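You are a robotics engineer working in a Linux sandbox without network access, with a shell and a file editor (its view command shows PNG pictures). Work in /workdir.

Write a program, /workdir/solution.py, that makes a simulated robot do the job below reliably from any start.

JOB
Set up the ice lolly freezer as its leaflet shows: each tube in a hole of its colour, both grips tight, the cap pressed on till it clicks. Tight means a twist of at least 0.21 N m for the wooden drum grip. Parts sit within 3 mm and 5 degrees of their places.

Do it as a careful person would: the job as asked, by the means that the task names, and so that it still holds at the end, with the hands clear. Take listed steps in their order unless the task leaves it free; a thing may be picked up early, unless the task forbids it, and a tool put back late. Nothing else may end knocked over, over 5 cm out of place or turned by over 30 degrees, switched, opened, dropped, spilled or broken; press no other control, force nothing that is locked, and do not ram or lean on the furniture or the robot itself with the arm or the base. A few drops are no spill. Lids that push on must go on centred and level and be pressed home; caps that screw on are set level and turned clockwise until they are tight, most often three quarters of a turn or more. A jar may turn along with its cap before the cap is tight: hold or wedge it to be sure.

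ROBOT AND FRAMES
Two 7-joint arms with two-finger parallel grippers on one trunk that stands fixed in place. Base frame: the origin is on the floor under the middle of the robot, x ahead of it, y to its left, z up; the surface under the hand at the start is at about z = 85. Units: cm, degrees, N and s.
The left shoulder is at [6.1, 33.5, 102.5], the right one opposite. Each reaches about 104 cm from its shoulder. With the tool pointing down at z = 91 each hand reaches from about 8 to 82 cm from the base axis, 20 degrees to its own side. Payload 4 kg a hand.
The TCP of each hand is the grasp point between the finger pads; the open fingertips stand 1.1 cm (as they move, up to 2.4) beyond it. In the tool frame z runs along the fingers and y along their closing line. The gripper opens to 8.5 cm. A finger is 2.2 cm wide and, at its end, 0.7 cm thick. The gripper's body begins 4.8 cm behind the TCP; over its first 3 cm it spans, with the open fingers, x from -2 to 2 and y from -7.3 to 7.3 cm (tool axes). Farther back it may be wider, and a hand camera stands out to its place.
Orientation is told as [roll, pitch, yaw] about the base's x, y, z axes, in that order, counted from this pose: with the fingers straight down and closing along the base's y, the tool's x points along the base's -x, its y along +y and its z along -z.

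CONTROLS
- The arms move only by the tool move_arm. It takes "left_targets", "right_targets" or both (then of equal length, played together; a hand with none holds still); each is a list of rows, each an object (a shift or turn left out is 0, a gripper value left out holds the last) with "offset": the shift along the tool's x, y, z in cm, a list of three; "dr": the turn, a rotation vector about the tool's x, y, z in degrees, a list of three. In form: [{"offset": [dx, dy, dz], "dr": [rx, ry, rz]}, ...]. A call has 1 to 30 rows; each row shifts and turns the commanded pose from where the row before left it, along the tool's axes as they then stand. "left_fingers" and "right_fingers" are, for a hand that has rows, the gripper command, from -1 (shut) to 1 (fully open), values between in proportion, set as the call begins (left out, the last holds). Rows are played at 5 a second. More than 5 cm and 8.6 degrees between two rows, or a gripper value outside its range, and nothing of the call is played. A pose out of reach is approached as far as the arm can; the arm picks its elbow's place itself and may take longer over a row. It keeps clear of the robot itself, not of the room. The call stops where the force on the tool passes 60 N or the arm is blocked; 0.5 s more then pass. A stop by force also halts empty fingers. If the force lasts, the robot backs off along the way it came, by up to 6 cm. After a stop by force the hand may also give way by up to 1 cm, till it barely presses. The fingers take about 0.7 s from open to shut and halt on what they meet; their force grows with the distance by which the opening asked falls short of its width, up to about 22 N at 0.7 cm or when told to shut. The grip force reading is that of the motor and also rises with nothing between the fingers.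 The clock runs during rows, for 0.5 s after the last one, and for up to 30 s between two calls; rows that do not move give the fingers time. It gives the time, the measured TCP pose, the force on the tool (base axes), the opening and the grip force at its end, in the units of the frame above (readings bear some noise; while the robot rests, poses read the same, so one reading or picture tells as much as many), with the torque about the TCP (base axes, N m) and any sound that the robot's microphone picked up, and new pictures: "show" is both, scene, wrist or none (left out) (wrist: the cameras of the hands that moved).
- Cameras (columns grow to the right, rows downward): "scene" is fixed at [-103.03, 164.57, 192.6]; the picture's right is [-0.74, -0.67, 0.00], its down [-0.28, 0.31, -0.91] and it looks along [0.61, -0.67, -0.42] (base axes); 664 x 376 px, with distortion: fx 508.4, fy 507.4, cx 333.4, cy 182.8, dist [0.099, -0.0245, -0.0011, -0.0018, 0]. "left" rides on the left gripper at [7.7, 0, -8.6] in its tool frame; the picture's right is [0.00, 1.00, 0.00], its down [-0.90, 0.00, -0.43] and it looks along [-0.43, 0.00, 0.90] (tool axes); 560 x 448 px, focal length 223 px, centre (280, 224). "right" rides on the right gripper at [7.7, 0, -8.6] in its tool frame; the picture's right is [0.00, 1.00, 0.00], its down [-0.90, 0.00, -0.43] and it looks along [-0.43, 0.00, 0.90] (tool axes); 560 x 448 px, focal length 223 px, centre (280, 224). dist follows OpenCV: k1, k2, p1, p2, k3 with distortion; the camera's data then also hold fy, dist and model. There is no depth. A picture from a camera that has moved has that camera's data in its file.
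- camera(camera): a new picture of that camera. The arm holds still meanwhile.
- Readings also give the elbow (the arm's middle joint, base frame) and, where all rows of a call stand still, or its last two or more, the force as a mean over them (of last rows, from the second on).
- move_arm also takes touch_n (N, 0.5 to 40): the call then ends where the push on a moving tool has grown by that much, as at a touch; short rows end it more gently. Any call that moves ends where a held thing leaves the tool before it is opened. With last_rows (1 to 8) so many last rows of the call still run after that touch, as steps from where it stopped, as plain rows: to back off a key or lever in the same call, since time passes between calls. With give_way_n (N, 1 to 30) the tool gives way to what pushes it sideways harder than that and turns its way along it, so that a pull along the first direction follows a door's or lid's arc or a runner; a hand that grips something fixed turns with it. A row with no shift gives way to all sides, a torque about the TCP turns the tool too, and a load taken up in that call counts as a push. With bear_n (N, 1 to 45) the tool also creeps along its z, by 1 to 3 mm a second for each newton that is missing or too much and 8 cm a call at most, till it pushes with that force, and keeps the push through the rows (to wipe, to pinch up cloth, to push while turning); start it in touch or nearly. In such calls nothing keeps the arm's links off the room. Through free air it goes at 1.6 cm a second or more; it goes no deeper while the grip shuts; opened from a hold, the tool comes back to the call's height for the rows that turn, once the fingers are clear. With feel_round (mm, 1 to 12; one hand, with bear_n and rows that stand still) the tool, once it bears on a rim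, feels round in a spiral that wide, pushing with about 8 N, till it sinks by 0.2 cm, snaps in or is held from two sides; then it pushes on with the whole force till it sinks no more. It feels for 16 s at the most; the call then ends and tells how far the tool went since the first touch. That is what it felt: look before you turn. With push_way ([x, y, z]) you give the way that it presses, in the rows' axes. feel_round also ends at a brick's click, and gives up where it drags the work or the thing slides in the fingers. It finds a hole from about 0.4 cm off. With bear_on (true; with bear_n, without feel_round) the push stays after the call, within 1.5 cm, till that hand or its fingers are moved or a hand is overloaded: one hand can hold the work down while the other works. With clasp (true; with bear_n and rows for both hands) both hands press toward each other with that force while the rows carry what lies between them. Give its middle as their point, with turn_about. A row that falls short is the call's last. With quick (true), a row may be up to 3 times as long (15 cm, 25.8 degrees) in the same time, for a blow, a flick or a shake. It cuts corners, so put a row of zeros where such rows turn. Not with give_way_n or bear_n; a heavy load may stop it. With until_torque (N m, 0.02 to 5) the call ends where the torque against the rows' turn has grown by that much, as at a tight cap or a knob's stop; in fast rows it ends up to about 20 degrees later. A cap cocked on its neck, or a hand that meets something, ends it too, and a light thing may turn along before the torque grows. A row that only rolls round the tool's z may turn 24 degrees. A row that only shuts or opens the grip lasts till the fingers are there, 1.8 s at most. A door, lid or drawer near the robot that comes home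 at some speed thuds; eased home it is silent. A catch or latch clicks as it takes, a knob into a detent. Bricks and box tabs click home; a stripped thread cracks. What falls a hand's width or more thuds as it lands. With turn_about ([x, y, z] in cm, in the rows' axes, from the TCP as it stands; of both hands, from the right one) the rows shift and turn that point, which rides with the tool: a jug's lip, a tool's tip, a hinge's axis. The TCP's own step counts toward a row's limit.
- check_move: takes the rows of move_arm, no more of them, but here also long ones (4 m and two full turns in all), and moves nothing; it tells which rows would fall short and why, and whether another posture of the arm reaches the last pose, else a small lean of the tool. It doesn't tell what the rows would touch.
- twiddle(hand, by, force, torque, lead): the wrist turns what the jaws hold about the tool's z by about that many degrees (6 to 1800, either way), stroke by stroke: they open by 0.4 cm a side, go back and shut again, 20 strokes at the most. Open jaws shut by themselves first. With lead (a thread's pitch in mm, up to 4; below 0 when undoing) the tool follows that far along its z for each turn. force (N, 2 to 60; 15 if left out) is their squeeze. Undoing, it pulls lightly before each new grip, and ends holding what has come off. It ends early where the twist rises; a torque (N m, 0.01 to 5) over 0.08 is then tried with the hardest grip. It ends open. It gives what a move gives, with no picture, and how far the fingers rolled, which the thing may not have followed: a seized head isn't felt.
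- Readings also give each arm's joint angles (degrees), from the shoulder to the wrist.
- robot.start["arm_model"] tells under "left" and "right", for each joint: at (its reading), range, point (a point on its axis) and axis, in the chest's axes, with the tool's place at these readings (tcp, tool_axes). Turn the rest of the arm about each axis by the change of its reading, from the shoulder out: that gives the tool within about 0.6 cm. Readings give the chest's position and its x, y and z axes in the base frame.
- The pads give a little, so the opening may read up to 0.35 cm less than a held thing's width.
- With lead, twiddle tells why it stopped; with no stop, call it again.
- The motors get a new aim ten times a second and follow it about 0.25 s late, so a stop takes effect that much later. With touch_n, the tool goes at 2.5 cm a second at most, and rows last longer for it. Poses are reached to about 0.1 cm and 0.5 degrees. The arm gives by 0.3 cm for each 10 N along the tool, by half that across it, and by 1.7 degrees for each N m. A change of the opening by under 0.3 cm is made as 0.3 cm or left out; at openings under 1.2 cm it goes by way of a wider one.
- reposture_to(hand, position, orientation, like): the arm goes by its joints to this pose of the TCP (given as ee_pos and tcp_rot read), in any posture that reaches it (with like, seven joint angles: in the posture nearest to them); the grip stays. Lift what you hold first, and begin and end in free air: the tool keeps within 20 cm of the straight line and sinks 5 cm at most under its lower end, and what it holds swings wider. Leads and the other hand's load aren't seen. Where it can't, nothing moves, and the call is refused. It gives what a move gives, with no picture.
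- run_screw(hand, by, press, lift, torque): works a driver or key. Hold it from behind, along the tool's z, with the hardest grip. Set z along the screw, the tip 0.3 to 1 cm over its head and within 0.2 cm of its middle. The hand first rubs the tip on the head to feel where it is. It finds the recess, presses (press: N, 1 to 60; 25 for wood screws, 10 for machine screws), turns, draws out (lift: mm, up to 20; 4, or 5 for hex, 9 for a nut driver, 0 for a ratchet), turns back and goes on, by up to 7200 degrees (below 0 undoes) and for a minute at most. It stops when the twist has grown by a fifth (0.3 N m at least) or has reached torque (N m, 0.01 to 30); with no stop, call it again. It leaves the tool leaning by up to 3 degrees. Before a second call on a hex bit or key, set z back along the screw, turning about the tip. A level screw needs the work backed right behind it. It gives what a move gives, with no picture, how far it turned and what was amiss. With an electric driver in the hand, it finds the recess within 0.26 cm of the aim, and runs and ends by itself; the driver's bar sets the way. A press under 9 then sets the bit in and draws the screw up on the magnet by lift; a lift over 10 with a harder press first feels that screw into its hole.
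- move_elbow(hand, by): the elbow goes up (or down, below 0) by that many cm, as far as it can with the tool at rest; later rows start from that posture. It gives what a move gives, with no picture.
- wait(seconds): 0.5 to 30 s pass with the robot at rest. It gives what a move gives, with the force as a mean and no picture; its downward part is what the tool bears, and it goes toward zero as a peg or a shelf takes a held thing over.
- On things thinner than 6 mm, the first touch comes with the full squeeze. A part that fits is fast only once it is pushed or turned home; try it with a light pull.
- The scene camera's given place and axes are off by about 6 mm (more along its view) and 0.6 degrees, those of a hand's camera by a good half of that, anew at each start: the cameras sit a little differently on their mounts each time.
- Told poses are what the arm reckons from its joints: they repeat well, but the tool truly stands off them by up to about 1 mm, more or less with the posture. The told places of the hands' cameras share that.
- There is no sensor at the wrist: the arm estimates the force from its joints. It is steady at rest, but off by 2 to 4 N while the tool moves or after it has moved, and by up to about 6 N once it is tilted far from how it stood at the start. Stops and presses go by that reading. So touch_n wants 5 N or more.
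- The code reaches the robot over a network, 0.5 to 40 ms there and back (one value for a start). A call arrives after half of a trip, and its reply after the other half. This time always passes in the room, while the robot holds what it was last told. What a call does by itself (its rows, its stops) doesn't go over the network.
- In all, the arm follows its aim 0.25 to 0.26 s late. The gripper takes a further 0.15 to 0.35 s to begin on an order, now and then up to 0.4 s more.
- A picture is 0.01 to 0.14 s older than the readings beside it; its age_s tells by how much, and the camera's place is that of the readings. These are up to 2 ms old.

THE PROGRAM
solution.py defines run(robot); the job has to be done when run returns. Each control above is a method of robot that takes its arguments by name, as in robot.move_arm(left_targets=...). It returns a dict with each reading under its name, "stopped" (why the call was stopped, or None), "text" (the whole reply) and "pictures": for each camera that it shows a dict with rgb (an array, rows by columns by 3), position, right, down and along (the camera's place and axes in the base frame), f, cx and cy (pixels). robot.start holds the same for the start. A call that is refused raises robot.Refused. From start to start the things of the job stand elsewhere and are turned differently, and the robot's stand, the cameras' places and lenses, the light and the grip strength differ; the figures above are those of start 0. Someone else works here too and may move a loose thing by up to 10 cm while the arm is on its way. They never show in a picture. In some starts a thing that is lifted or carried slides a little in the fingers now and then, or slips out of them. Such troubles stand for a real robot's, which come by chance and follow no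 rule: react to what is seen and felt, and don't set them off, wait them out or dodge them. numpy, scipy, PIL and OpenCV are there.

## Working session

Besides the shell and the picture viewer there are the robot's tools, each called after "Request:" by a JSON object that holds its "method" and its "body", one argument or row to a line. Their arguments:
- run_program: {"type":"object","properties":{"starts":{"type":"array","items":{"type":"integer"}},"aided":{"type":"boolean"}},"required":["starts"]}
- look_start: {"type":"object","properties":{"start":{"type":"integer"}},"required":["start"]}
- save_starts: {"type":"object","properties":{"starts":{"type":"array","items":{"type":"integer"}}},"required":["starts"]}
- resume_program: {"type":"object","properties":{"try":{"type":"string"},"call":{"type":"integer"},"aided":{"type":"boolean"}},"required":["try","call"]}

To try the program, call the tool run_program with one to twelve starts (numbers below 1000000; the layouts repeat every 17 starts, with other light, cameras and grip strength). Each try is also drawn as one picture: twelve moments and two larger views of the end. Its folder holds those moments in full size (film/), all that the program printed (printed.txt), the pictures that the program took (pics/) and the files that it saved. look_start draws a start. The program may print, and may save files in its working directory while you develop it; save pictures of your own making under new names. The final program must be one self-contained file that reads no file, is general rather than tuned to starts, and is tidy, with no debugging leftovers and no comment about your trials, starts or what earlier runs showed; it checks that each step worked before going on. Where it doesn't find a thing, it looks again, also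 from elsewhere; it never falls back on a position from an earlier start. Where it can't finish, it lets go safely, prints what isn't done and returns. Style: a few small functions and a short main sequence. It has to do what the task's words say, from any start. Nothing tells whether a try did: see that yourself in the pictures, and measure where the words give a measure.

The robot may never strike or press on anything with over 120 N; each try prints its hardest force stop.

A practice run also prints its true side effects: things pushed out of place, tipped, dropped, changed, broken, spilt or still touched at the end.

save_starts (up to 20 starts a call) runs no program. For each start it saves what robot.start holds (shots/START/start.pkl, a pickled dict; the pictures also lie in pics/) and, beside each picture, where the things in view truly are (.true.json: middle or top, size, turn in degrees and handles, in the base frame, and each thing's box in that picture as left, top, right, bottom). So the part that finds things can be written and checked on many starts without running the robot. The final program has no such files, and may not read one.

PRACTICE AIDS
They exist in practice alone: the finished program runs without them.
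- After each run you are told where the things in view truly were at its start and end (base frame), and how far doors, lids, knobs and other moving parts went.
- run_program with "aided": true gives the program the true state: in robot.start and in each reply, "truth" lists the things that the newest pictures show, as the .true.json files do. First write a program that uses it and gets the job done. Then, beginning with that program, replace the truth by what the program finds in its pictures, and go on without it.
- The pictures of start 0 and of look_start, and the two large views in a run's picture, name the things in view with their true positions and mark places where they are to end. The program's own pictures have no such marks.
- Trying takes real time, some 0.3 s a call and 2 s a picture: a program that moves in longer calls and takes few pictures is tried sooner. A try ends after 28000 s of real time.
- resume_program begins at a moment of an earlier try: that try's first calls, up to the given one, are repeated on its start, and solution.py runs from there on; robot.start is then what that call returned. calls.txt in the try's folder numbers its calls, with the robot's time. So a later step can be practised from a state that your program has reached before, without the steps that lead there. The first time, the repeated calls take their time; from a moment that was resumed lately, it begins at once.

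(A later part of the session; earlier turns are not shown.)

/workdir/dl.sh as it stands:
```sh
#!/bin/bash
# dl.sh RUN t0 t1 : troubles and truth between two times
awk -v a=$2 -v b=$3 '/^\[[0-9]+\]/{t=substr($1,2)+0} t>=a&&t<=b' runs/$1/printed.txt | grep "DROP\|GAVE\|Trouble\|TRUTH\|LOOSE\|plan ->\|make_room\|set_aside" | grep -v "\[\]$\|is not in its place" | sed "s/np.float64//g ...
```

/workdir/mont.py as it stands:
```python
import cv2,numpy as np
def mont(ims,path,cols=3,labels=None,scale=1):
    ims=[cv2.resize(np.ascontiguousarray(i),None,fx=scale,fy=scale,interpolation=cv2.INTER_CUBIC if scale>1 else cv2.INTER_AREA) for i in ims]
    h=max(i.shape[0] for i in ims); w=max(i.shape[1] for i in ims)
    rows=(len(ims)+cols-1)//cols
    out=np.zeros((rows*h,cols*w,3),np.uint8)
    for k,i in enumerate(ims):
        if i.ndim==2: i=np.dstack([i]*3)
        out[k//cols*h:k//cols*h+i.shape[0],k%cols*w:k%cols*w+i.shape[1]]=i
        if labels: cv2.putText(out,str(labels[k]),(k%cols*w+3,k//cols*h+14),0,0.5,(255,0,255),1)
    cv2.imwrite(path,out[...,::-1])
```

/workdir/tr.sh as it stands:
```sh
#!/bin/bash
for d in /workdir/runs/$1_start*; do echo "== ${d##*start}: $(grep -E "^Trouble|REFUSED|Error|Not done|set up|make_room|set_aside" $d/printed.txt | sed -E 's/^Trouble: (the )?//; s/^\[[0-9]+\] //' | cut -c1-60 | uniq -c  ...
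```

```bash
cd /workdir && cat u6.py u8.py; ls runs | tail -30
```

```text
from cases import *
rng=np.random.default_rng(0)
for i in range(len(CASES)):
    b,th=case(i); k=th.kind; print('==',CASES[i][:4])
    names=[t.kind.name for t in b.left.obstacles() if t is not th for _ in t.kind.blocks]
    for slack in (1.1,0.7):
      for arm in b.arms:
        ob=[o for o in arm.obstacles() if o is not th]; best=[]
        for h in np.arange(0.9,k.length-0.3,0.8):
            w=2*k.radius(np.array([h-0.8,h,h+0.8])).max(); N=1500
            lean=rng.uniform(-180,180,N); spin=rng.uniform(0,360,N); depth=rng.uniform(0.25,1.2,N)
            hold=pose(np.outer(finger_tips(w)-depth,UP))@turn(Y,180-lean)@pose(-h*UP)
            tools=th.pose@turn(UP,spin)@inverse(hold)
            ok=(tools[:,2,2]<-0.2)&((abs(lean)>35)&(abs(lean)<145)|(abs(lean)<=35)&(h>k.length-3.5)|(abs(lean)>=145)&(h<3.5)); tools,lean,spin=tools[ok],lean[ok],spin[ok]
            path=pose(np.multiply.outer((0,.12,.25,.45,.7,1),-HOVER*tools[:,:3,2]))@tools
            st=arm.strain(path).max(0); ok=np.isfinite(st)
            if not ok.any(): continue
            g=gaps(path[:,ok],hand_balls(w+slack),ob).min(1); j=np.minimum(g,0.6).sum(0)+10*g.min(0); j=j.argmax()
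            best.append((g[:,j].min(),h,lean[ok][j],np.degrees(np.arcsin(abs(tools[ok][j,2,1]))),np.degrees(np.arccos(-tools[ok][j,2,2])),names[g[:,j].argmin()],(g.min(0)>0.2).sum()))
        best.sort(reverse=True)
        print('  ',slack,arm.side[0],*['gap %.2f h%.1f lean%.0f roll%.0f tilt%.0f %s n%d |'%x for x in best[:2]])
"""which waist grasps can be handed over, offering the head (H) or the foot (F)"""
from cases import *
b=Bench(Rb); b.things[:]=[]
for a in b.arms: a.pose=a.aim=a.home
def feas(kind,h,lean,end,giver):
    w=2*kind.radius(h); depth=1.0
    hold=pose((0,0,finger_tips(w)-depth))@turn(Y,180-lean)@pose(-h*UP)
    axis=end*hold[:3,2]; rise=90-np.degrees(np.arccos(max(-axis[2],-1)))/2
    head=heading(rise)@np.array([-giver.sign*Y,UP,X])
    shown=frame(HANDOVER,end*head,X)@pose(-kind.length/2*UP)
    tools=shown@turn(UP,np.array([0,180]))@turn(UP,90)@inverse(hold)
    tool=tools[(giver.strain(tools)+2*tools[:,2,2]).argmin()]
    giver.pose=tool; giver.opening=w; giver.held=Thing(kind,hold); t=giver.other
    c=giver.strain(tool)+min(g.cost+best_turn(t,giver.load,g,HOVER,t.obstacles())[0] for g in grasps(kind,end))
    giver.held=None; giver.pose=giver.home
    return c
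leans=(45,-45,60,-60,75,-75,90,-90,105,-105,120,-120,135,-135,150,-150)
print(' '*14,*[f'{l:7d}' for l in leans])
for kind,hs in ((TUBES[0],(2.5,4,5.5,6.7,10)),(GRIP,(2.6,3.2,4.2,5.2,6.3)),(BASKET,(2.2,3.2,4.7,7.6)),(CUP,(1.3,2,3.5,5.2))):
    for h in hs:
        print(f'{kind.name:9s}{h:5.1f}',*[('%3s/%-3s'%tuple('-' if np.isinf(c) else f'{c:.1f}' for c in (feas(kind,h,l,1,b.right),feas(kind,h,l,-1,b.left)))) for l in leans],flush=True)
022_start68
022_start69
022_start70
022_start71
022_start72
022_start73
022_start74
022_start75
022_start76
022_start77
023_start78
023_start79
023_start80
023_start81
023_start82
023_start83
023_start84
023_start85
023_start86
023_start87
024_start100
024_start101
024_start102
024_start103
024_start104
024_start105
024_start106
024_start107
024_start81
024_start85
```

```bash
cd /workdir && export OMP_NUM_THREADS=1 && cat dev.py && (time python u6.py) 2>&1 | cut -c1-220
```

```text
import glob,pickle,numpy as np,cv2
from mont import mont
SRC=''.join(open(f).read() for f in sorted(glob.glob('/workdir/src/*.py')))
exec(compile(SRC,'solution','exec'))
def sv(n):
    return pickle.load(open(f'/workdir/sv/{n}.pkl','rb'))
def draw(pic,things,z=4,half=45,centre=None):
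    m=pic.project(things[0].point(things[0].kind.length/2 if things[0].kind.profile else 0) if centre is None else centre).round()
    M=np.array([[z,0,z*(half-m[0])],[0,z,z*(half-m[1])]],float)
    im=cv2.warpAffine(np.clip(pic.rgb*255,0,255).astype(np.uint8),M,(int(2*half*z),)*2,flags=cv2.INTER_CUBIC)
    for t in things:
        for q in pic.project(outline(t,pic.eye)[0])@M[:,:2].T+M[:,2]:
            if np.all(abs(q)<5000): cv2.circle(im,tuple(q.round().astype(int).tolist()),1 if z>2.5 else 0,(0,255,255),-1)
    return im
== ('100', 3116, 'red tube', (47.9, 1.3, 87.1))
   1.1 l gap 0.03 h9.7 lean-95 roll22 tilt23 rack n0 | gap 0.01 h8.9 lean-98 roll24 tilt26 rack n0 |
   1.1 r gap -0.02 h9.7 lean-77 roll15 tilt18 rack n0 | gap -0.04 h8.9 lean-77 roll20 tilt22 rack n0 |
   0.7 l gap 0.08 h9.7 lean112 roll24 tilt35 rack n0 | gap 0.07 h7.3 lean-90 roll22 tilt22 rack n0 |
   0.7 r gap 0.20 h8.9 lean-70 roll18 tilt25 rack n1 | gap 0.15 h9.7 lean79 roll20 tilt21 rack n0 |
== ('102', 2848, 'orange tube', (39.3, 6.5, 91.3))
   1.1 l gap 0.40 h1.7 lean-36 roll0 tilt36 drum n1 | gap 0.16 h2.5 lean-40 roll0 tilt40 drum n0 |
   1.1 r gap 1.22 h4.1 lean-48 roll0 tilt48 drum n25 | gap 1.18 h5.7 lean61 roll0 tilt61 drum n25 |
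   0.7 l gap 0.05 h4.1 lean-47 roll0 tilt47 drum n0 | gap -0.06 h4.9 lean70 roll0 tilt70 drum n0 |
   0.7 r gap 1.22 h4.1 lean56 roll0 tilt56 drum n30 | gap 1.14 h2.5 lean53 roll0 tilt53 drum n18 |
== ('103', 1366, 'grip', (50.26, 20.3, 89.78))
   1.1 l gap -0.28 h5.7 lean16 roll0 tilt16 drum n0 | gap -0.30 h6.5 lean-16 roll0 tilt16 drum n0 |
   1.1 r gap -0.41 h5.7 lean52 roll0 tilt52 drum n0 | gap -0.45 h6.5 lean-54 roll0 tilt54 drum n0 |
   0.7 l gap -0.17 h6.5 lean18 roll0 tilt18 drum n0 | gap -0.23 h1.7 lean-40 roll0 tilt40 drum n0 |
   0.7 r gap -0.13 h7.3 lean72 roll0 tilt72 drum n0 | gap -0.22 h6.5 lean-70 roll0 tilt70 drum n0 |
== ('103', 3072, 'red tube', (28.65, 14.05, 87.1))
   1.1 l gap -0.18 h2.5 lean96 roll29 tilt30 rack n0 | gap -0.20 h4.1 lean109 roll26 tilt33 rack n0 |
   1.1 r gap -0.11 h1.7 lean100 roll8 tilt15 drum n0 | gap -0.14 h0.9 lean107 roll4 tilt20 rack n0 |
   0.7 l gap -0.15 h4.1 lean97 roll32 tilt33 rack n0 | gap -0.19 h0.9 lean111 roll16 tilt29 rack n0 |
   0.7 r gap -0.06 h2.5 lean113 roll5 tilt26 green tube n0 | gap -0.09 h1.7 lean110 roll8 tilt24 green tube n0 |
== ('103', 4456, 'cup', (15.18, -35.52, 86.9))
   1.1 l gap 0.63 h4.9 lean94 roll22 tilt22 table n3 | gap 0.48 h5.7 lean97 roll16 tilt17 table n1 |
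   1.1 r gap 2.14 h0.9 lean158 roll25 tilt70 table n32 | gap 1.97 h1.7 lean-38 roll27 tilt56 table n38 |
   0.7 l gap 0.64 h4.9 lean96 roll23 tilt23 table n1 | gap 0.17 h5.7 lean92 roll28 tilt28 table n0 |
   0.7 r gap 2.06 h0.9 lean163 roll26 tilt75 table n31 | gap 1.83 h1.7 lean-39 roll25 tilt55 table n50 |
== ('104', 1088, 'grip', (48.3, -12.64, 87.2))
   1.1 l gap 1.02 h0.9 lean-83 roll2 tilt8 rack n9 | gap 0.92 h2.5 lean103 roll1 tilt14 rack n16 |
   1.1 r gap 0.83 h1.7 lean97 roll3 tilt8 rack n7 | gap 0.81 h2.5 lean92 roll1 tilt3 rack n9 |
   0.7 l gap 0.96 h2.5 lean88 roll4 tilt5 rack n12 | gap 0.92 h1.7 lean-90 roll5 tilt5 rack n12 |
   0.7 r gap 0.93 h1.7 lean95 roll3 tilt6 rack n15 | gap 0.83 h0.9 lean-85 roll7 tilt8 rack n17 |
== ('105', 2222, 'red tube', (23.4, 25.3, 86.8))
   1.1 l gap 1.00 h8.1 lean115 roll3 tilt22 table n7 | gap 0.95 h8.9 lean107 roll0 tilt15 table n8 |
   1.1 r gap 1.10 h8.9 lean112 roll0 tilt19 table n23 | gap 1.10 h8.1 lean-90 roll6 tilt7 table n17 |
   0.7 l gap 1.06 h8.1 lean105 roll1 tilt12 table n12 | gap 0.77 h9.7 lean112 roll0 tilt19 table n8 |
   0.7 r gap 1.02 h8.1 lean101 roll2 tilt8 table n19 | gap 0.90 h8.9 lean-83 roll7 tilt12 table n20 |
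== ('107', 1742, 'basket', (44.77, 30.38, 88.09))
   1.1 l gap 1.27 h7.3 lean-90 roll14 tilt15 plate n34 | gap 1.04 h6.5 lean74 roll20 tilt23 rack n34 |
   1.1 r gap -1.34 h1.7 lean-148 roll48 tilt74 table n0 | gap -1.55 h3.3 lean-150 roll53 tilt78 rack n0 |
   0.7 l gap 1.16 h7.3 lean84 roll22 tilt22 rack n44 | gap 1.14 h6.5 lean81 roll14 tilt14 drum n38 |
   0.7 r gap -1.55 h1.7 lean-143 roll49 tilt72 drum n0 | gap -1.56 h0.9 lean-136 roll46 tilt66 drum n0 |
== ('107', 2699, 'red tube', (38, 4.9, 91.1))
   1.1 l gap 1.29 h2.5 lean-38 roll18 tilt26 rack n6 | gap 1.24 h3.3 lean-37 roll21 tilt30 drum n7 |
   1.1 r gap 2.02 h4.1 lean-65 roll16 tilt48 drum n49 | gap 1.98 h4.9 lean-79 roll16 tilt61 drum n43 |
   0.7 l gap 1.19 h3.3 lean-55 roll1 tilt30 rack n9 | gap 1.05 h4.1 lean-38 roll21 tilt31 drum n6 |
   0.7 r gap 2.29 h4.9 lean71 roll9 tilt48 rack n48 | gap 2.18 h4.1 lean74 roll16 tilt56 rack n36 |
== ('101', 1679, 'grip', (38.95, 2.35, 87.2))
   1.1 l gap 0.63 h2.5 lean-65 roll4 tilt26 rack n16 | gap 0.61 h7.3 lean-83 roll4 tilt8 rack n15 |
   1.1 r gap 0.63 h7.3 lean-82 roll3 tilt9 rack n23 | gap 0.47 h2.5 lean-65 roll4 tilt25 green tube n7 |
   0.7 l gap 0.62 h7.3 lean80 roll10 tilt15 rack n20 | gap 0.61 h2.5 lean-70 roll8 tilt21 green tube n14 |
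   0.7 r gap 0.60 h7.3 lean-73 roll0 tilt17 rack n12 | gap 0.59 h2.5 lean72 roll1 tilt18 rack n10 |

real	1m31.772s
user	1m30.168s
sys	0m1.033s
```

```bash
cd /workdir && export OMP_NUM_THREADS=1 && python u8.py; for r in runs/024_*; do echo $r $(grep -c DROP $r/printed.txt) $(grep "GAVE" $r/printed.txt | tr '\n' ' '); done
```

```text
                    45     -45      60     -60      75     -75      90     -90     105    -105     120    -120     135    -135     150    -150
red tube   2.5 1.0/3.5 0.5/3.5 0.3/4.2 0.2/4.2 0.1/-   0.1/-   0.1/-   0.1/-   0.1/-   0.1/-   0.1/-   0.1/-   0.1/-   0.1/-   0.1/-   0.1/-  
red tube   4.0 1.2/0.8 0.8/0.8 0.4/1.0 0.3/1.0 0.1/1.4 0.1/1.4 0.1/2.0 0.1/2.0 0.1/2.9 0.1/3.1 0.1/5.6 0.1/5.6 0.1/-   0.1/-   0.1/-   0.1/-  
red tube   5.5 1.5/0.2 1.4/0.2 0.6/0.2 0.6/0.2 0.2/0.2 0.2/0.2 0.1/0.3 0.1/0.3 0.1/0.5 0.1/0.5 0.1/1.2 0.1/1.2 0.1/2.4 0.1/2.4 0.1/-   0.1/-  
red tube   6.7 3.5/0.1 3.5/0.1 1.7/0.1 1.7/0.1 1.0/0.1 0.9/0.1 0.5/0.1 0.5/0.1 0.3/0.1 0.3/0.1 0.2/0.4 0.2/0.4 0.2/1.1 0.2/1.3 0.3/-   0.3/-  
red tube  10.0   -/0.1   -/0.1   -/0.1   -/0.1   -/0.1   -/0.1   -/0.1   -/0.1   -/0.1   -/0.1   -/0.2   -/0.2 4.4/0.5 4.4/0.9 3.2/-   3.2/-  
grip       2.6 2.2/2.2 2.2/2.2 1.2/2.7 1.2/2.7 0.6/3.5 0.6/3.5 0.4/5.1 0.4/5.1 0.2/-   0.2/-   0.2/-   0.2/-   0.2/-   0.2/-   0.2/-   0.2/-  
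grip       3.2 3.5/1.3 3.5/1.3 1.9/1.6 1.9/1.6 1.2/2.2 1.0/2.2 0.6/2.9 0.6/2.9 0.5/4.6 0.5/4.9 0.3/-   0.3/-   0.3/-   0.3/-   0.3/-   0.3/-  
grip       4.2   -/0.4   -/0.4 4.7/0.5 4.7/0.5 2.4/0.7 2.2/0.7 1.5/1.1 1.5/1.1 1.0/1.8 1.0/2.0 0.8/4.1 0.8/4.1 0.7/-   0.7/-   0.7/-   0.7/-  
grip       5.2   -/0.2   -/0.2   -/0.2   -/0.2 5.0/0.2 4.6/0.2 3.1/0.3 3.1/0.3 2.4/0.6 2.4/0.7 1.8/1.5 1.8/1.5 1.4/2.8 1.4/2.8 1.3/-   1.3/-  
grip       6.3   -/0.1   -/0.1   -/0.1   -/0.1 6.4/0.1 6.3/0.1 4.7/0.1 4.7/0.1 4.4/0.2 4.4/0.2 3.5/0.4 3.5/0.5 2.8/1.3 2.8/1.4 2.0/-   2.0/-  
basket     2.2 1.2/0.6 0.9/0.6 0.3/0.9 0.3/0.9 0.1/1.2 0.1/1.2 0.1/1.5 0.1/1.5 0.1/-   0.1/-   0.1/-   0.1/-   0.1/-   0.1/-   0.1/-   0.1/-  
basket     3.2 1.6/0.3 1.5/0.3 0.6/0.4 0.6/0.4 0.2/0.7 0.2/0.7 0.1/1.0 0.1/1.0 0.1/2.0 0.1/2.6 0.1/-   0.1/-   0.1/-   0.1/-   0.1/-   0.1/-  
basket     4.7   -/0.1   -/0.1 2.4/0.1 2.4/0.1 1.3/0.2 0.6/0.2 0.3/0.3 0.3/0.3 0.2/0.6 0.2/1.2 0.1/2.2 0.1/2.2 0.1/-   0.1/-   0.2/-   0.2/-  
basket     7.6   -/0.1   -/0.1   -/0.1   -/0.1   -/0.1   -/0.1 1.6/0.1 1.6/0.1 1.3/0.1 1.3/0.1 1.1/0.2 1.1/0.3 0.7/0.7 0.7/1.2 0.5/-   0.5/-  
cup        1.3 1.4/0.8 1.1/0.8 0.4/1.1 0.3/1.1 0.1/1.3 0.1/1.3 0.1/1.8 0.1/1.8 0.1/-   0.1/-   0.1/-   0.1/-   0.1/-   0.1/-   0.1/-   0.1/-  
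cup        2.0 1.7/0.7 1.7/0.7 0.7/1.0 0.7/1.0 0.3/1.2 0.3/1.2 0.1/1.5 0.1/1.5 0.1/-   0.1/-   0.1/-   0.1/-   0.1/-   0.1/-   0.1/-   0.1/-  
cup        3.5   -/0.3   -/0.3 3.0/0.3 3.0/0.3 1.5/0.5 0.7/0.5 0.4/0.8 0.4/0.8 0.2/1.5 0.2/2.2 0.2/-   0.2/-   0.2/-   0.2/-   0.2/-   0.2/-  
cup        5.2   -/0.1   -/0.1   -/0.1   -/0.1 3.5/0.1 3.0/0.1 1.3/0.2 1.3/0.2 1.0/0.4 1.0/0.7 0.7/1.4 0.7/1.4 0.5/2.8 0.5/2.8 0.4/-   0.4/-  
runs/024_start100 7 [3116] GAVE UP set_part red tube [3929] GAVE UP set_part green tube
runs/024_start101 7 [1679] GAVE UP set_part grip
runs/024_start102 7 [2848] GAVE UP set_part orange tube
runs/024_start103 6 [1366] GAVE UP set_part grip [2116] GAVE UP set_part basket [3072] GAVE UP set_part red tube [4456] GAVE UP set_part cup
runs/024_start104 7 [1088] GAVE UP set_part grip [1825] GAVE UP set_part grip
runs/024_start105 7 [2222] GAVE UP set_part red tube [3172] GAVE UP set_part green tube [3960] GAVE UP set_part orange tube [4774] GAVE UP set_part cup
runs/024_start106 7
runs/024_start107 6 [1742] GAVE UP set_part basket [2699] GAVE UP set_part red tube [3853] GAVE UP set_part orange tube
runs/024_start81 0
runs/024_start85 0
```

```bash
cd /workdir && ./dl.sh 024_start104 300 1830 170 | head -70; echo; ./dl.sh 024_start101 400 1680 170 | head -50
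```

```text
[309] plan -> right grip [49.42 1.41 87.22] ax[-0.56 -0.83 -0.01] s0.58 lean -90.0 foot [2.6 0. 1.3] spin 0 (1.2s)
[334] plan -> left grip [ 38.07 -0.33 118.05] ax[-0.01 0.71 0.7 ] s0.00 lean 0.0 foot [-0. 0. 7.2] spin 90 (0.4s)
[358] DROP grip [ 37.34 4.8 114.11]
!the grip has left the fingers
[398] LOOSE left ['grip [ 48.31 -12.64 87.2 ] ax[ 1. -0.01 0. ] s0.63']
[460] LOOSE right ['grip [ 48.29 -12.63 87.2 ] ax[ 1. -0.02 -0. ] s0.59', 'grip [ 57.88 -32.68 88.09] ax[ 0.07 0.85 -0.52] s0.34']
[460] plan -> right grip [ 57.88 -32.68 88.09] ax[ 0.07 0.85 -0.52] s0.34 lean 180.0 foot [ 0. 0. -0.4] spin 30 (1.3s)
!the grip is not where it was
[539] LOOSE left ['grip [ 48.29 -12.63 87.2 ] ax[ 1. -0.02 -0. ] s0.59']
[599] LOOSE right ['grip [ 48.29 -12.64 87.2 ] ax[ 1. -0.02 -0.01] s0.57', 'grip [ 46.19 -31.6 88.98] ax[0. 0. 1.] s0.31']
[599] plan -> right grip [ 46.19 -31.6 88.98] ax[0. 0. 1.] s0.31 lean -20.0 foot [1.93 0. 7.21] spin 90 (1.4s)
!the grip is not where it was
[680] LOOSE left ['grip [ 48.29 -12.64 87.2 ] ax[ 1. -0.02 -0.01] s0.57']
[740] LOOSE right ['grip [ 48.28 -12.64 87.27] ax[ 1. -0.01 0.05] s0.58', 'grip [ 28.55 11.15 102.47] ax[0. 0. 1.] s0.30']
[740] plan -> left grip [ 28.55 11.15 102.47] ax[0. 0. 1.] s0.30 lean 0.0 foot [-0. 0. 7.2] spin 15 (1.1s)
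!the grip is not where it was
[824] LOOSE left ['grip [ 48.28 -12.64 87.27] ax[ 1. -0.01 0.05] s0.58']
[883] LOOSE right ['grip [ 48.25 -12.63 87.22] ax[ 1. -0.03 0.01] s0.59', 'grip [ 46.6 -31.52 88.83] ax[-0.16 0.56 -0.81] s0.22']
[883] plan -> right grip [ 46.6 -31.52 88.83] ax[-0.16 0.56 -0.81] s0.22 lean 180.0 foot [ 0. 0. -0.4] spin 30 (1.5s)
!the grip is not where it was
[965] LOOSE left ['grip [ 48.25 -12.63 87.22] ax[ 1. -0.03 0.01] s0.59']
[1025] LOOSE right ['grip [ 48.28 -12.63 87.2 ] ax[ 1. -0.02 -0.01] s0.57', 'grip [ 58.02 -35.86 88.51] ax[ 0.1 -0.73 -0.67] s0.22']
[1025] plan -> right grip [ 58.02 -35.86 88.51] ax[ 0.1 -0.73 -0.67] s0.22 lean 180.0 foot [ 0. 0. -0.4] spin 180 (1.3s)
!the fingers did not shut on the grip
[1088] GAVE UP set_part grip
[1094] plan -> right grip [ 58.09 -36.08 88.63] ax[ 0.05 -0.74 -0.67] s0.22 lean 180.0 foot [ 0. 0. -0.4] spin 135 (1.8s)
!the grip is not where it was
[1148] TRUTH left [((22.3, 8.5, 87.2), 90)]
[1148] LOOSE left ['grip [ 48.28 -12.63 87.2 ] ax[ 1. -0.02 -0.01] s0.57']
[1207] LOOSE right ['grip [ 48.27 -12.62 87.2 ] ax[ 1. -0.02 -0.01] s0.58', 'grip [ 57.85 -36.07 88.59] ax[ 0.14 -0.7 -0.7 ] s0.12']
[1207] plan -> right grip [ 57.85 -36.07 88.59] ax[ 0.14 -0.7 -0.7 ] s0.12 lean 180.0 foot [ 0. 0. -0.4] spin 30 (2.0s)
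!the grip is not where it was
[1280] TRUTH left [((22.3, 8.5, 87.2), 90)]
[1280] LOOSE left ['grip [ 48.27 -12.62 87.2 ] ax[ 1. -0.02 -0.01] s0.58']
[1341] LOOSE right ['grip [ 48.29 -12.65 87.3 ] ax[ 1. -0. 0.07] s0.57', 'grip [ 28.53 11.09 102.5 ] ax[0. 0. 1.] s0.22']
[1341] plan -> right grip [ 28.53 11.09 102.5 ] ax[0. 0. 1.] s0.22 lean 0.0 foot [-0. 0. 7.2] spin 0 (1.9s)
!the grip is not where it was
[1424] LOOSE left ['grip [ 48.29 -12.65 87.3 ] ax[ 1. -0. 0.07] s0.57']
[1487] LOOSE right ['grip [ 48.25 -12.7 87.25] ax[ 1. -0.02 0.04] s0.57', 'grip [ 57.8 -31.78 89.07] ax[ 0.14 -0.33 -0.93] s0.20']
[1487] plan -> right grip [ 57.8 -31.78 89.07] ax[ 0.14 -0.33 -0.93] s0.20 lean 180.0 foot [ 0. 0. -0.4] spin -45 (1.8s)
!the grip is not where it was
[1566] TRUTH left [((22.3, 8.5, 87.2), 90)]
[1566] LOOSE left ['grip [ 48.25 -12.7 87.25] ax[ 1. -0.02 0.04] s0.57']
[1630] LOOSE right ['grip [ 48.3 -12.64 87.2 ] ax[ 1. -0.02 -0. ] s0.58', 'grip [ 46.54 -32.64 88.84] ax[-0.19 0.53 -0.83] s0.12']
[1630] plan -> right grip [ 46.54 -32.64 88.84] ax[-0.19 0.53 -0.83] s0.12 lean 180.0 foot [ 0. 0. -0.4] spin 60 (1.5s)
!the grip is not where it was
[1710] LOOSE left ['grip [ 48.3 -12.64 87.2 ] ax[ 1. -0.02 -0. ] s0.58']
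[1768] LOOSE right ['grip [ 48.28 -12.64 87.2 ] ax[ 1. -0.02 -0. ] s0.64', 'grip [ 57.82 -30.8 89.01] ax[ 0.15 0.41 -0.9 ] s0.12']
[1768] plan -> right grip [ 57.82 -30.8 89.01] ax[ 0.15 0.41 -0.9 ] s0.12 lean 180.0 foot [ 0. 0. -0.4] spin 45 (1.9s)
!the grip is not where it was
[1825] GAVE UP set_part grip
[1825] plan -> left basket [23.71 45.05 89.65] ax[0. 0. 1.] s0.64 lean 0.0 foot [-0. 0. 8.85] spin -30 (0.3s)

[410] LOOSE right ['grip [47.89 8.81 87.21] ax[ 0.12 -0.99 0. ] s0.50', 'grip [32.92 5.23 89.78] ax[0. 0. 1.] s0.36']
[410] plan -> right grip [47.89 8.81 87.21] ax[ 0.12 -0.99 0. ] s0.50 lean -90.0 foot [2.6 0. 1.3] spin 0 (1.6s)
[457] DROP grip [ 40.42 2.49 110.86]
!the grip has left the fingers
[499] LOOSE left ['grip [32.92 5.23 89.78] ax[0. 0. 1.] s0.36', 'grip [47.87 1.96 87.26] ax[-0.9 0.44 -0.02] s0.35']
[560] LOOSE right ['grip [38.96 2.35 87.2 ] ax[ 0.99 0.16 -0. ] s0.47', 'grip [47.58 2.18 89. ] ax[-0.76 0.33 -0.56] s0.35']
[560] plan -> right grip [38.96 2.35 87.2 ] ax[ 0.99 0.16 -0. ] s0.47 lean -75.0 foot [2.51 0. 2.23] spin 0 (1.3s)
!the grip is not where it was
[645] LOOSE left ['grip [47.58 2.18 89. ] ax[-0.76 0.33 -0.56] s0.35']
[706] LOOSE right ['grip [47.82 1.94 87.21] ax[-0.89 0.45 -0. ] s0.37', 'grip [38.94 2.35 87.21] ax[ 0.99 0.16 -0. ] s0.28']
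[706] plan -> right grip [47.82 1.94 87.21] ax[-0.89 0.45 -0. ] s0.37 lean -75.0 foot [4.06 0. 2.64] spin 0 (1.4s)
[753] plan -> left grip [ 37.93 0.1 118.06] ax[0.01 0.6 0.8 ] s0.00 lean 20.0 foot [-2.17 0. 7.86] spin 90 (0.6s)
[928] plan -> right grip [38.94 2.35 87.21] ax[ 0.99 0.16 -0. ] s0.28 lean -75.0 foot [2.51 0. 2.23] spin 0 (1.9s)
!the grip is not where it was
[1048] LOOSE right ['grip [ 57.98 -21.49 88.8 ] ax[ 0.13 -0.58 -0.8 ] s0.35']
[1048] plan -> right grip [ 57.98 -21.49 88.8 ] ax[ 0.13 -0.58 -0.8 ] s0.35 lean 180.0 foot [ 0. 0. -0.4] spin 165 (0.5s)
!the fingers did not shut on the grip
[1140] LOOSE left ['grip [ 58.15 -21.62 88.68] ax[ 0.08 -0.58 -0.81] s0.35']
[1199] LOOSE right ['grip [ 46.44 -20.03 88.62] ax[0.06 0.7 0.71] s0.29']
[1199] plan -> left grip [ 46.44 -20.03 88.62] ax[0.06 0.7 0.71] s0.29 lean -20.0 foot [1.93 0. 7.21] spin 30 (0.9s)
!the grip is not where it was
[1347] LOOSE right ['grip [ 58.25 -20.27 86.45] ax[-0.05 1. -0.01] s0.33']
[1347] plan -> right grip [ 58.25 -20.27 86.45] ax[-0.05 1. -0.01] s0.33 lean 90.0 foot [-2.6 0. 1.3] spin 180 (1.4s)
!the grip is not where it was
[1485] LOOSE right ['grip [50.17 -0.22 89.78] ax[0. 0. 1.] s0.28']
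[1485] plan -> right grip [50.17 -0.22 89.78] ax[0. 0. 1.] s0.28 lean 0.0 foot [-0. 0. 7.2] spin -90 (0.8s)
!the grip is not where it was
[1626] LOOSE right ['grip [50.4 -4.63 89.89] ax[ 0.09 -0.23 -0.97] s0.26']
[1626] plan -> right grip [50.4 -4.63 89.89] ax[ 0.09 -0.23 -0.97] s0.26 lean 180.0 foot [ 0. 0. -0.4] spin 15 (0.8s)
!the grip is not where it was
[1679] GAVE UP set_part grip
[1679] plan -> left basket [24.81 64.15 89.65] ax[0. 0. 1.] s0.58 lean 0.0 foot [-0. 0. 8.85] spin -15 (0.2s)
```

```bash
cd /workdir && ./dl.sh 024_start105 1300 4800 170 | head -120
```

```text
[1329] TRUTH left [((23.5, 25.3, 86.7), 94)]
[1329] LOOSE left ['red tube [23.4 25.27 86.83] ax[-1. -0.03 -0.03] s0.59']
[1390] TRUTH right [((23.5, 25.3, 86.7), 94)]
[1390] LOOSE right ['red tube [23.4 25.27 86.83] ax[-1. -0.03 -0.03] s0.59']
[1390] plan -> left red tube [28.93 -3.5 91.3 ] ax[0. 0. 1.] s0.55 lean 0.0 foot [-0. 0. 11.4] spin 45 (2.2s)
[1468] plan -> left red tube [28.91 -8.51 91.3 ] ax[0. 0. 1.] s0.58 lean 0.0 foot [-0. 0. 11.4] spin 45 (1.6s)
[1509] plan -> left red tube [ 28.88 -13.53 91.3 ] ax[0. 0. 1.] s0.61 lean 10.0 foot [-1.68 0. 11.44] spin 180 (1.6s)
[1546] plan -> None (3.1s)
[1546] make_room 
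!the next part is not in sight and in reach
[1586] TRUTH left [((23.5, 25.3, 86.7), 94)]
[1586] LOOSE left ['red tube [23.37 25.31 86.84] ax[-1. -0.04 -0.03] s0.55']
[1646] TRUTH right [((23.5, 25.3, 86.7), 94)]
[1646] LOOSE right ['red tube [23.37 25.31 86.84] ax[-1. -0.04 -0.03] s0.55']
[1646] plan -> None (2.9s)
[1646] make_room 
!the next part is not in sight and in reach
[1723] TRUTH left [((23.5, 25.3, 86.7), 94)]
[1723] LOOSE left ['red tube [23.36 25.28 86.82] ax[-1. -0.03 -0.04] s0.57']
[1779] TRUTH right [((23.5, 25.3, 86.7), 94)]
[1779] LOOSE right ['red tube [23.36 25.28 86.82] ax[-1. -0.03 -0.04] s0.57']
[1779] plan -> None (3.5s)
[1779] make_room 
!the next part is not in sight and in reach
[1854] TRUTH left [((23.5, 25.3, 86.7), 94)]
[1854] LOOSE left ['red tube [23.38 25.26 86.78] ax[-1. -0.02 -0.05] s0.59']
[1915] TRUTH right [((23.5, 25.3, 86.7), 94)]
[1915] LOOSE right ['red tube [23.38 25.26 86.78] ax[-1. -0.02 -0.05] s0.59']
[1915] plan -> None (3.4s)
[1915] make_room 
!the next part is not in sight and in reach
[1985] TRUTH left [((23.5, 25.3, 86.7), 94)]
[1985] LOOSE left ['red tube [23.41 25.33 86.86] ax[-1. -0.04 -0.02] s0.57']
[2045] TRUTH right [((23.5, 25.3, 86.7), 94)]
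[2045] LOOSE right ['red tube [23.41 25.33 86.86] ax[-1. -0.04 -0.02] s0.57']
[2045] plan -> None (3.4s)
[2045] make_room 
!the next part is not in sight and in reach
[2118] TRUTH left [((23.5, 25.3, 86.7), 94)]
[2118] LOOSE left ['red tube [23.35 25.28 86.85] ax[-1. -0.04 -0.02] s0.58']
[2176] TRUTH right [((23.5, 25.3, 86.7), 94)]
[2176] LOOSE right ['red tube [23.35 25.28 86.85] ax[-1. -0.04 -0.02] s0.58']
[2176] plan -> None (3.2s)
[2176] make_room 
!the next part is not in sight and in reach
[2222] GAVE UP set_part red tube
[2222] plan -> left green tube [33.93 1.48 91.3 ] ax[0. 0. 1.] s0.53 lean 0.0 foot [-0. 0. 11.4] spin 90 (0.3s)
[2244] DROP green tube [ 38.58 16.63 117.39]
!the green tube has left the fingers
[2290] TRUTH left [((13.6, 19.5, 75.3), 87)]
[2348] TRUTH right [((13.6, 19.5, 75.3), 87)]
[2348] plan -> left green tube [ 33.87 -13.52 91.3 ] ax[0. 0. 1.] s0.54 lean 0.0 foot [-0. 0. 11.4] spin 120 (0.3s)
[2421] plan -> left green tube [33.91 -3.56 91.3 ] ax[0. 0. 1.] s0.51 lean 0.0 foot [-0. 0. 11.4] spin 0 (0.3s)
[2457] plan -> left green tube [33.9 -8.52 91.3 ] ax[0. 0. 1.] s0.50 lean 0.0 foot [-0. 0. 11.4] spin 0 (0.2s)
[2496] plan -> None (0.0s)
[2496] make_room 
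!the next part is not in sight and in reach
[2533] TRUTH left [((13.6, 19.5, 75.3), 87)]
[2594] TRUTH right [((13.6, 19.5, 75.3), 87)]
[2594] plan -> None (0.0s)
[2594] make_room 
!the next part is not in sight and in reach
[2665] TRUTH left [((13.6, 19.5, 75.3), 87)]
[2722] TRUTH right [((13.6, 19.5, 75.3), 87)]
[2722] plan -> None (0.0s)
[2722] make_room 
!the next part is not in sight and in reach
[2795] TRUTH left [((13.6, 19.5, 75.3), 87)]
[2856] TRUTH right [((13.6, 19.5, 75.3), 87)]
[2856] plan -> None (0.0s)
[2856] make_room 
!the next part is not in sight and in reach
[2928] TRUTH left [((13.6, 19.5, 75.3), 87)]
[2988] TRUTH right [((13.6, 19.5, 75.3), 87)]
[2988] plan -> None (0.0s)
[2988] make_room 
!the next part is not in sight and in reach
[3064] TRUTH left [((13.6, 19.5, 75.3), 87)]
[3126] TRUTH right [((13.6, 19.5, 75.3), 87)]
[3126] plan -> None (0.0s)
[3126] make_room 
!the next part is not in sight and in reach
[3172] GAVE UP set_part green tube
[3172] plan -> left orange tube [39. -3.43 91.3 ] ax[0. 0. 1.] s0.44 lean 0.0 foot [-0. 0. 11.4] spin 60 (0.2s)
[3208] plan -> left orange tube [37.62 3.34 91.3 ] ax[0. 0. 1.] s0.37 lean 0.0 foot [-0. 0. 11.4] spin 45 (0.2s)
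!the orange tube is not where it was
[3256] TRUTH left [((38.7, 2.0, 91.2), 20)]
[3316] TRUTH right [((38.7, 2.0, 91.2), 20)]
[3316] LOOSE right ['orange tube [38.69 1.88 91.28] ax[-0.2 0.27 0.94] s0.26']
[3316] plan -> left orange tube [38.69 1.88 91.28] ax[-0.2 0.27 0.94] s0.26 lean 0.0 foot [-0. 0. 11.4] spin 120 (0.3s)
[3368] DROP orange tube [38. 2.99 94.63]
!the orange tube has left the fingers
[3409] TRUTH left [((37.7, 3.3, 93.9), 30)]
[3470] TRUTH right [((37.7, 3.3, 93.9), 30)]
[3470] plan -> left orange tube [34.04 -1.03 91.3 ] ax[0. 0. 1.] s0.35 lean 0.0 foot [-0. 0. 11.4] spin 90 (0.2s)
!the orange tube is not where it was
[3556] TRUTH left [((37.7, 3.3, 93.9), 30)]
[3617] TRUTH right [((37.7, 3.3, 93.9), 30)]
[3617] plan -> left orange tube [ 33.76 -14.13 91.3 ] ax[0. 0. 1.] s0.34 lean 0.0 foot [-0. 0. 11.4] spin 15 (0.2s)
!the orange tube is not where it was
[3703] TRUTH left [((37.7, 3.3, 93.9), 30)]
[3762] TRUTH right [((37.7, 3.3, 93.9), 30)]
[3762] plan -> left orange tube [29.01 -5.7 91.3 ] ax[0. 0. 1.] s0.32 lean 0.0 foot [-0. 0. 11.4] spin 15 (0.2s)
!the orange tube is not where it was
[3844] TRUTH left [((37.7, 3.3, 93.9), 30)]
[3904] TRUTH right [((37.7, 3.3, 93.9), 30)]
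[3904] plan -> left orange tube [29.03 -9.17 91.3 ] ax[0. 0. 1.] s0.33 lean 0.0 foot [-0. 0. 11.4] spin 15 (0.2s)
!the orange tube is not where it was
[3960] GAVE UP set_part orange tube
[3960] plan -> left orange tube [52.89 -8.53 91.3 ] ax[0. 0. 1.] s0.61 lean 10.0 foot [-1.68 0. 11.44] spin 120 (0.2s)
[3998] plan -> left orange tube [ 50.66 -14.13 91.3 ] ax[0. 0. 1.] s0.62 lean 10.0 foot [-1.68 0. 11.44] spin 150 (0.2s)
[4043] plan -> right cup [ 56.02 -14.42 89.05] ax[0. 0. 1.] s0.46 lean 0.0 foot [-0. 0. 7.4] spin -30 (0.3s)
[4067] DROP cup [ 38.09 3.37 107.03]
!the cup has left the fingers
[4117] TRUTH left [((9.4, 12.5, 75.8), 90)]
[4184] TRUTH right [((9.4, 12.5, 75.8), 90)]
[4184] plan -> None (0.0s)
[4184] make_room 
!the next part is not in sight and in reach
[4258] TRUTH left [((9.4, 12.5, 75.8), 90)]
```

```bash
cd /workdir && for d in runs/02[0-3]_* runs/019_* runs/024_start8*; do n=$(grep -c "has left the fingers" $d/printed.txt); [ $n -gt 0 ] && echo "$d: $(grep -B1 "has left the fingers" $d/printed.txt | grep -v '^--' | sed -E 's/ +/ /g; s/ F \[.*//; s/Trouble: the //; s/ has left the fingers//' | tr '\n' ' ' | cut -c1-260) => $(grep -E 'Not done|set up' $d/printed.txt | cut -c1-40)"; done; grep -c "" runs/023_start81/printed.txt; ./tr.sh 023; ./tr.sh 022
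```

```text
runs/020_start50: [726] l move_a 11 [ 34.6 50.94 120.38] basket [962] l move_a 2 [ 23.06 -7.39 109.7 ] red tube [1415] l move_a 1 [ 32.94 -7.48 109.67] orange tube [1630] l move_a 3 [ 32.99 -7.47 109.76] orange tube  => The freezer is set up.
runs/021_start57: [304] l move_a 8 [ 43.75 19.92 105.71] plate  => The freezer is set up.
runs/021_start64: [1000] r move_a 3 [ 55.18 -20.76 109.7 ] red tube [1356] r move_a 3 [ 44.89 -28.07 108.97] green tube [1488] r move_a 3 [ 45.11 -27.81 108.92] green tube  => Not done: the cup
runs/022_start64: [526] r move_a 1 [49.91 -2.99 99.72] grip  => The freezer is set up.
runs/022_start67: [1148] l move_a 3 [ 32.98 -7.5 109.71] orange tube [1295] l move_a 3 [ 32.96 2.58 109.71] orange tube  => The freezer is set up.
runs/022_start71: [944] l move_a 3 [ 28.56 -13.28 109.91] red tube  => The freezer is set up.
runs/022_start74: [300] l move_a 25 [ 42.62 15.65 105.79] plate [1625] r move_a 1 [ 49.2 -28.69 105.72] cup  => The freezer is set up.
runs/023_start80: plate is not in its place orange tube orange tube is not in its place orange tube  => The freezer is set up.
runs/023_start81: cap  => Not done: the cap, pressing the cap, one
runs/023_start85: basket  => Not done: the basket, finding the basket
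runs/023_start87: plate is not in its place grip  => The freezer is set up.
runs/019_start47: [311] r move_a 1 [ 55.71 -12.62 101.02] grip [943] r move_a 8 [ 47.85 -0.55 115.1 ] red tube [1571] r move_a 3 [ 38.14 -22.49 109.78] orange tube [1764] r move_a 1 [ 48.07 -20.49 105.66] cup  => Not done: the cup
runs/019_start48: [713] l move_a 22 [ 47.61 31.53 113.19] basket  => Not done: the basket, the cap, pressing 
runs/024_start85: [135] l move_a 3 [ 40.4 45.98 101.15] plate  => The freezer is set up.
23
== 78: The freezer is set up.;
== 79: The freezer is set up.;
== 80: plate is not where it was;plate is not in its place;orange tube has left the fingers;orange tube is not in its place;orange tube has left the fingers;orange tube is not in its place;The freezer is set up.;
== 81: cap has left the fingers;cap is not in its place;3 cap does not go in;cap is not in its place;3 cap does not go in;cap is not in its place;3 cap does not go in;cap is not in its place;3 cap does not go in;cap is not in its place;3 cap does not go in;cap is not in its place;
== 82: The freezer is set up.;
== 83: cap is not where it was;cap is not in its place;The freezer is set up.;
== 84: The freezer is set up.;
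== 85: basket has left the fingers;basket is not in its place;next part is not in sight and in reach;basket is not in its place;fingers did not shut on the basket;basket is not in its place;basket is not where it was;basket is not in its place;basket is not where it was;basket is not in its place;basket is not where it was;basket is not in its place;
== 86: The freezer is set up.;
== 87: plate is not where it was;plate is not in its place;grip has left the fingers;grip is not in its place;The freezer is set up.;
== 64: grip has left the fingers;grip is not in its place;cap is not where it was;cap is not in its place;The freezer is set up.;
== 67: orange tube has left the fingers;orange tube is not in its place;orange tube has left the fingers;orange tube is not in its place;The freezer is set up.;
== 68: 3 plate does not go in;plate is not in its place;set_aside plate;The freezer is set up.;
== 69: make_room ;next part is not in sight and in reach;orange tube is not in its place;make_room ;next part is not in sight and in reach;orange tube is not in its place;orange tube is not where it was;orange tube is not in its place;orange tube is not where it was;orange tube is not in its place;orange tube is not where it was;orange tube is not in its place;
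== 70: The freezer is set up.;
== 71: red tube has left the fingers;red tube is not in its place;The freezer is set up.;
== 72: The freezer is set up.;
== 73: The freezer is set up.;
== 74: plate is not where it was;plate is not in its place;plate has left the fingers;plate is not in its place;cup has left the fingers;cup is not in its place;The freezer is set up.;
== 75: The freezer is set up.;
== 76: The freezer is set up.;
== 77: The freezer is set up.;
```

```bash
cd /workdir && for d in runs/02[0-4]_*; do grep -B1 "is not where it was" $d/printed.txt | grep "fit#" | sed -E "s/ +/ /g; s/fit#[0-9]+//; s/ moved.*pics/ pics/" | sed "s|^|${d##*/} |"; done | awk '{print}' | grep -v "024_start10[2-7]" | cut -c1-130 | head -70
```

```text
(no output)
```

```bash
cd /workdir && export OMP_NUM_THREADS=1 && cat f1.txt f2.txt | cut -c1-200; grep -l make_room runs/02[0-3]*/printed.txt
```

```text
The freezer is set up.
6 l r:gri~-90/0.5 l:gri0/0.4 r:gri~90/0.6 l:gri0/0.4 l l:cap0/0.5 r r r r r l l r l l r r r cpu 25 calls 383 travel 728
The freezer is set up.
8 l r:gri~-75/0.9 l:gri0/0.7 r:gri~-90/0.5 l:gri0/0.4 l l:cap0/0.5 l l l l l l r r l l r r:ora~-90/0.6 l:ora0/0.1 r cpu 28 calls 388 travel 748
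The freezer is set up.
13 l r:gri~-90/0.9 l:gri0/0.4 r:gri~105/0.8 l:gri0/0.2 l l r l r:red~90/1.1 l:red20/0.0 r:red~-75/0.7 l:red20/0.1 l l l r l l l r r cpu 28 calls 400 travel 783
The freezer is set up.
14 l r:gri~90/0.6 l:gri0/0.4 r:gri~105/0.7 l:gri0/0.2 l l l l l l:red30/0.0 l l l l l l l r:ora~90/0.5 l:ora0/0.1 l cpu 18 calls 368 travel 720
runs/020_start57/printed.txt
runs/020_start59/printed.txt
runs/021_start64/printed.txt
runs/022_start69/printed.txt
```

```bash
cd /workdir && for d in runs/02[0-4]_*; do grep -B4 "is not where it was" $d/printed.txt | grep "fit#" | sed -E "s/ +/ /g; s/fit#[0-9]+//; s/ moved.*pics/ pics/" | sed "s|^|${d##*/} |"; done | grep -v "024_start10[3-7]" | cut -c1-130 | head -60
```

```text
020_start49 [317]  grip [ 38.1 -0.03 117.89] ax[0. 0.79 0.62] s0.07 pics [45]
020_start49 [322]  grip [ 37.9 0.13 117.88] ax[-0. 0.79 0.62] s0.07 pics [47]
020_start49 [327]  grip [ 37.92 0.03 117.96] ax[0.01 0.79 0.61] s0.09 pics [49]
020_start57 [315]  grip [ 47.85 -17.11 87.18] ax[-0.95 -0.3 -0.01] s0.66 pics [42]
020_start57 [317]  grip [ 47.84 -17.11 87.17] ax[-0.95 -0.3 -0.01] s0.34 pics [42, 43]
020_start59 [1575]  orange tube [ 40.01 -28.96 91.31] ax[0. 0. 1.] s0.12 pics [173]
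020_start59 [1988]  orange tube [ 57.81 -42.74 86.48] ax[ 1. -0.06 0.01] s0.26 pics [219]
020_start59 [1990]  orange tube [ 57.77 -42.75 86.53] ax[ 1. -0.06 0.01] s0.23 pics [219, 220]
021_start57 [129]  plate [45.53 36.06 87.14] ax[0. 0. 1.] s0.73 pics [19]
021_start57 [131]  plate [45.53 36.06 87.14] ax[0. 0. 1.] s0.40 pics [19, 20]
022_start64 [889]  cap [31.07 41.44 86.56] ax[0. 0. 1.] s0.74 pics [86]
022_start64 [892]  cap [31.08 41.43 86.51] ax[0. 0. 1.] s0.38 pics [86, 87]
022_start69 [1432]  orange tube [ 52.93 -19.95 86.35] ax[1. 0. 0.05] s0.24 pics [159]
022_start69 [1582]  orange tube [28.56 -4.6 91.31] ax[0. 0. 1.] s0.09 pics [175]
022_start69 [1724]  orange tube [23.32 15.57 99.25] ax[0.01 1. 0.07] s0.02 pics [191]
022_start69 [1873]  orange tube [50.86 24.02 87.11] ax[ 0.01 -1. 0.07] s0.12 pics [207]
022_start74 [120]  plate [45.43 36. 87.11] ax[0. 0. 1.] s0.76 pics [19]
022_start74 [122]  plate [45.43 36. 87.11] ax[0. 0. 1.] s0.40 pics [19, 20]
024_start100 [1105]  grip [ 55.51 -21.11 88.85] ax[ 0.02 0.57 -0.82] s0.18 pics [122]
024_start100 [1242]  grip [ 55.46 -26.19 88.96] ax[0. 0. 1.] s0.19 pics [138]
024_start100 [3974]  orange tube [ 34.85 -10.96 91.28] ax[0. 0. 1.] s0.29 pics [432]
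024_start100 [3977]  orange tube [ 34.7 -11.06 91.18] ax[0. 0. 1.] s0.27 pics [432, 433]
024_start101 [597]  grip [39.24 2.37 87.16] ax[ 0.99 0.15 -0. ] s0.23 pics [78]
024_start101 [942]  grip [39.21 2.39 87.19] ax[ 0.99 0.16 -0. ] s0.21 pics [103]
024_start101 [1244]  grip [ 46.43 -20.39 88.63] ax[0.17 0.69 0.71] s0.19 pics [136]
024_start101 [1382]  grip [ 58.36 -20.2 86.46] ax[-0.09 1. -0.01] s0.05 pics [152]
024_start101 [1520]  grip [50.34 -0.37 89.77] ax[0. 0. 1.] s0.11 pics [168]
024_start101 [1661]  grip [50.43 -4.39 89.91] ax[ 0.1 -0.23 -0.97] s0.38 pics [184]
024_start101 [1663]  grip [50.4 -4.39 89.91] ax[ 0.1 -0.23 -0.97] s0.23 pics [184, 185]
024_start102 [461]  grip [ 58.12 -27.19 86.46] ax[ 0.09 1. -0.02] s0.18 pics [63]
024_start85 [288]  plate [40.49 45.99 87.19] ax[0. 0. 1.] s0.72 pics [40]
024_start85 [291]  plate [40.49 46. 87.18] ax[0. 0. 1.] s0.39 pics [40, 41]
```

```bash
cd /workdir && export OMP_NUM_THREADS=1 && (python fake.py 0 1 2 3 4 5 6 7 8 > base1.txt 2>&1 & python fake.py 9 10 11 12 13 14 15 16 > base2.txt 2>&1; wait); grep -v "set up" base1.txt base2.txt -h | cut -c1-220
```

```text
0 l l r:gri~-90/0.5 l:gri0/0.4 l l:cap0/0.6 l l l l l l l l l l l r:ora~90/0.6 l:ora0/0.1 r cpu 24 calls 375 travel 718
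1 l l r:gri~-75/0.6 l:gri0/0.3 l:bas~60/0.1 l l l l l>1.2 l l l l l l l r:ora~-90/0.7 l:ora0/0.1 l cpu 17 calls 362 travel 720
2 l r:gri~90/0.7 l:gri0/0.4 r:gri~-90/0.7 l:gri0/0.4 l r l l l l l l r:gre~90/0.8 l:gre0/0.1 r:gre~-120/0.9 l:gre~0/0.1 l l r r r cpu 25 calls 400 travel 785
3 l r:gri~90/0.6 l:gri0/0.4 r:gri~-90/0.6 l:gri0/0.4 l:bas~90/0.3 r:bas20/0.0 l l l l l l l l l l l l l r cpu 24 calls 384 travel 730
4 l r:gri~-90/0.5 l:gri0/0.4 r:gri~-90/0.7 l:gri0/0.4 l l l l l>1.2 l l l l r:gre~-90/0.7 l:gre0/0.1 l l l r l cpu 24 calls 389 travel 756
5 l r:gri~-90/0.5 l:gri0/0.4 r(RACK) r:gri~90/0.8 l:gri-30/1.9 l l l l l>1.2 l l l l l l l l r r cpu 32 calls 393 travel 770
6 l r:gri~-90/0.5 l:gri0/0.4 r:gri~90/0.6 l:gri0/0.4 l l:cap0/0.5 r r r r r l l r l l r r r cpu 26 calls 383 travel 729
7 l l r:gri~90/0.6 l:gri0/0.4 l l l l l>1.2 l l l l r:gre~90/0.7 l:gre0/0.1 l l l r:ora~-90/0.6 l:ora0/0.1 r cpu 23 calls 387 travel 740
8 l r:gri~-75/0.9 l:gri0/0.7 r:gri~-90/0.5 l:gri0/0.4 l l:cap0/0.5 l l l l l l r r l l r r:ora~-90/0.6 l:ora0/0.1 r cpu 28 calls 388 travel 748
9 l r:gri~120/0.5 l:gri~0/0.1 r:gri~105/1.3 l:gri0/0.2 l l l l l>1.2 l>1.2 l l l l l l l r:ora~90/0.6 l:ora0/0.1 l cpu 24 calls 388 travel 740
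10 l r:gri~-90/1.1 l:gri0/0.4 r:gri~-105/1.0 l:gri0/0.7 l l l l l>1.2 r:red~105/0.6 l:red20/0.0 l l l r l l l r l cpu 28 calls 389 travel 761
11 l r:gri~-90/0.5 l:gri0/0.4 r:gri~-75/1.0 l:gri0/0.3 l l l l l>1.2 l l l l r:gre~90/0.6 l:gre0/0.1 l l l l l cpu 24 calls 389 travel 755
12 l r:gri~-75/0.5 l:gri0/0.3 r:gri~105/0.5 l:gri-30/1.2 l l:cap0/0.6 l l l>1.2 l l l r:gre~90/0.6 l:gre0/0.1 r:gre~-90/0.6 l:gre0/0.1 l l l l l cpu 23 calls 399 travel 773
13 l r:gri~-90/0.9 l:gri0/0.4 r:gri~105/0.8 l:gri0/0.2 l l r l r:red~90/1.1 l:red20/0.0 r:red~-75/0.7 l:red20/0.1 l l l r l l l r r cpu 30 calls 400 travel 783
14 l r:gri~90/0.6 l:gri0/0.4 r:gri~105/0.7 l:gri0/0.2 l l l l l l:red30/0.0 l l l l l l l r:ora~90/0.5 l:ora0/0.1 l cpu 19 calls 368 travel 721
15 l r:gri~90/0.6 l:gri0/0.4 r:gri~-90/3.2 l:gri0/0.3 l l l l l l l l l l l l l l r cpu 23 calls 377 travel 724
16 l r:gri~-90/0.5 l:gri0/0.4 r:gri~-75/0.7 l:gri0/0.7 l l l l l>1.2 l>1.2 l l l l l l l l l cpu 20 calls 377 travel 727
```

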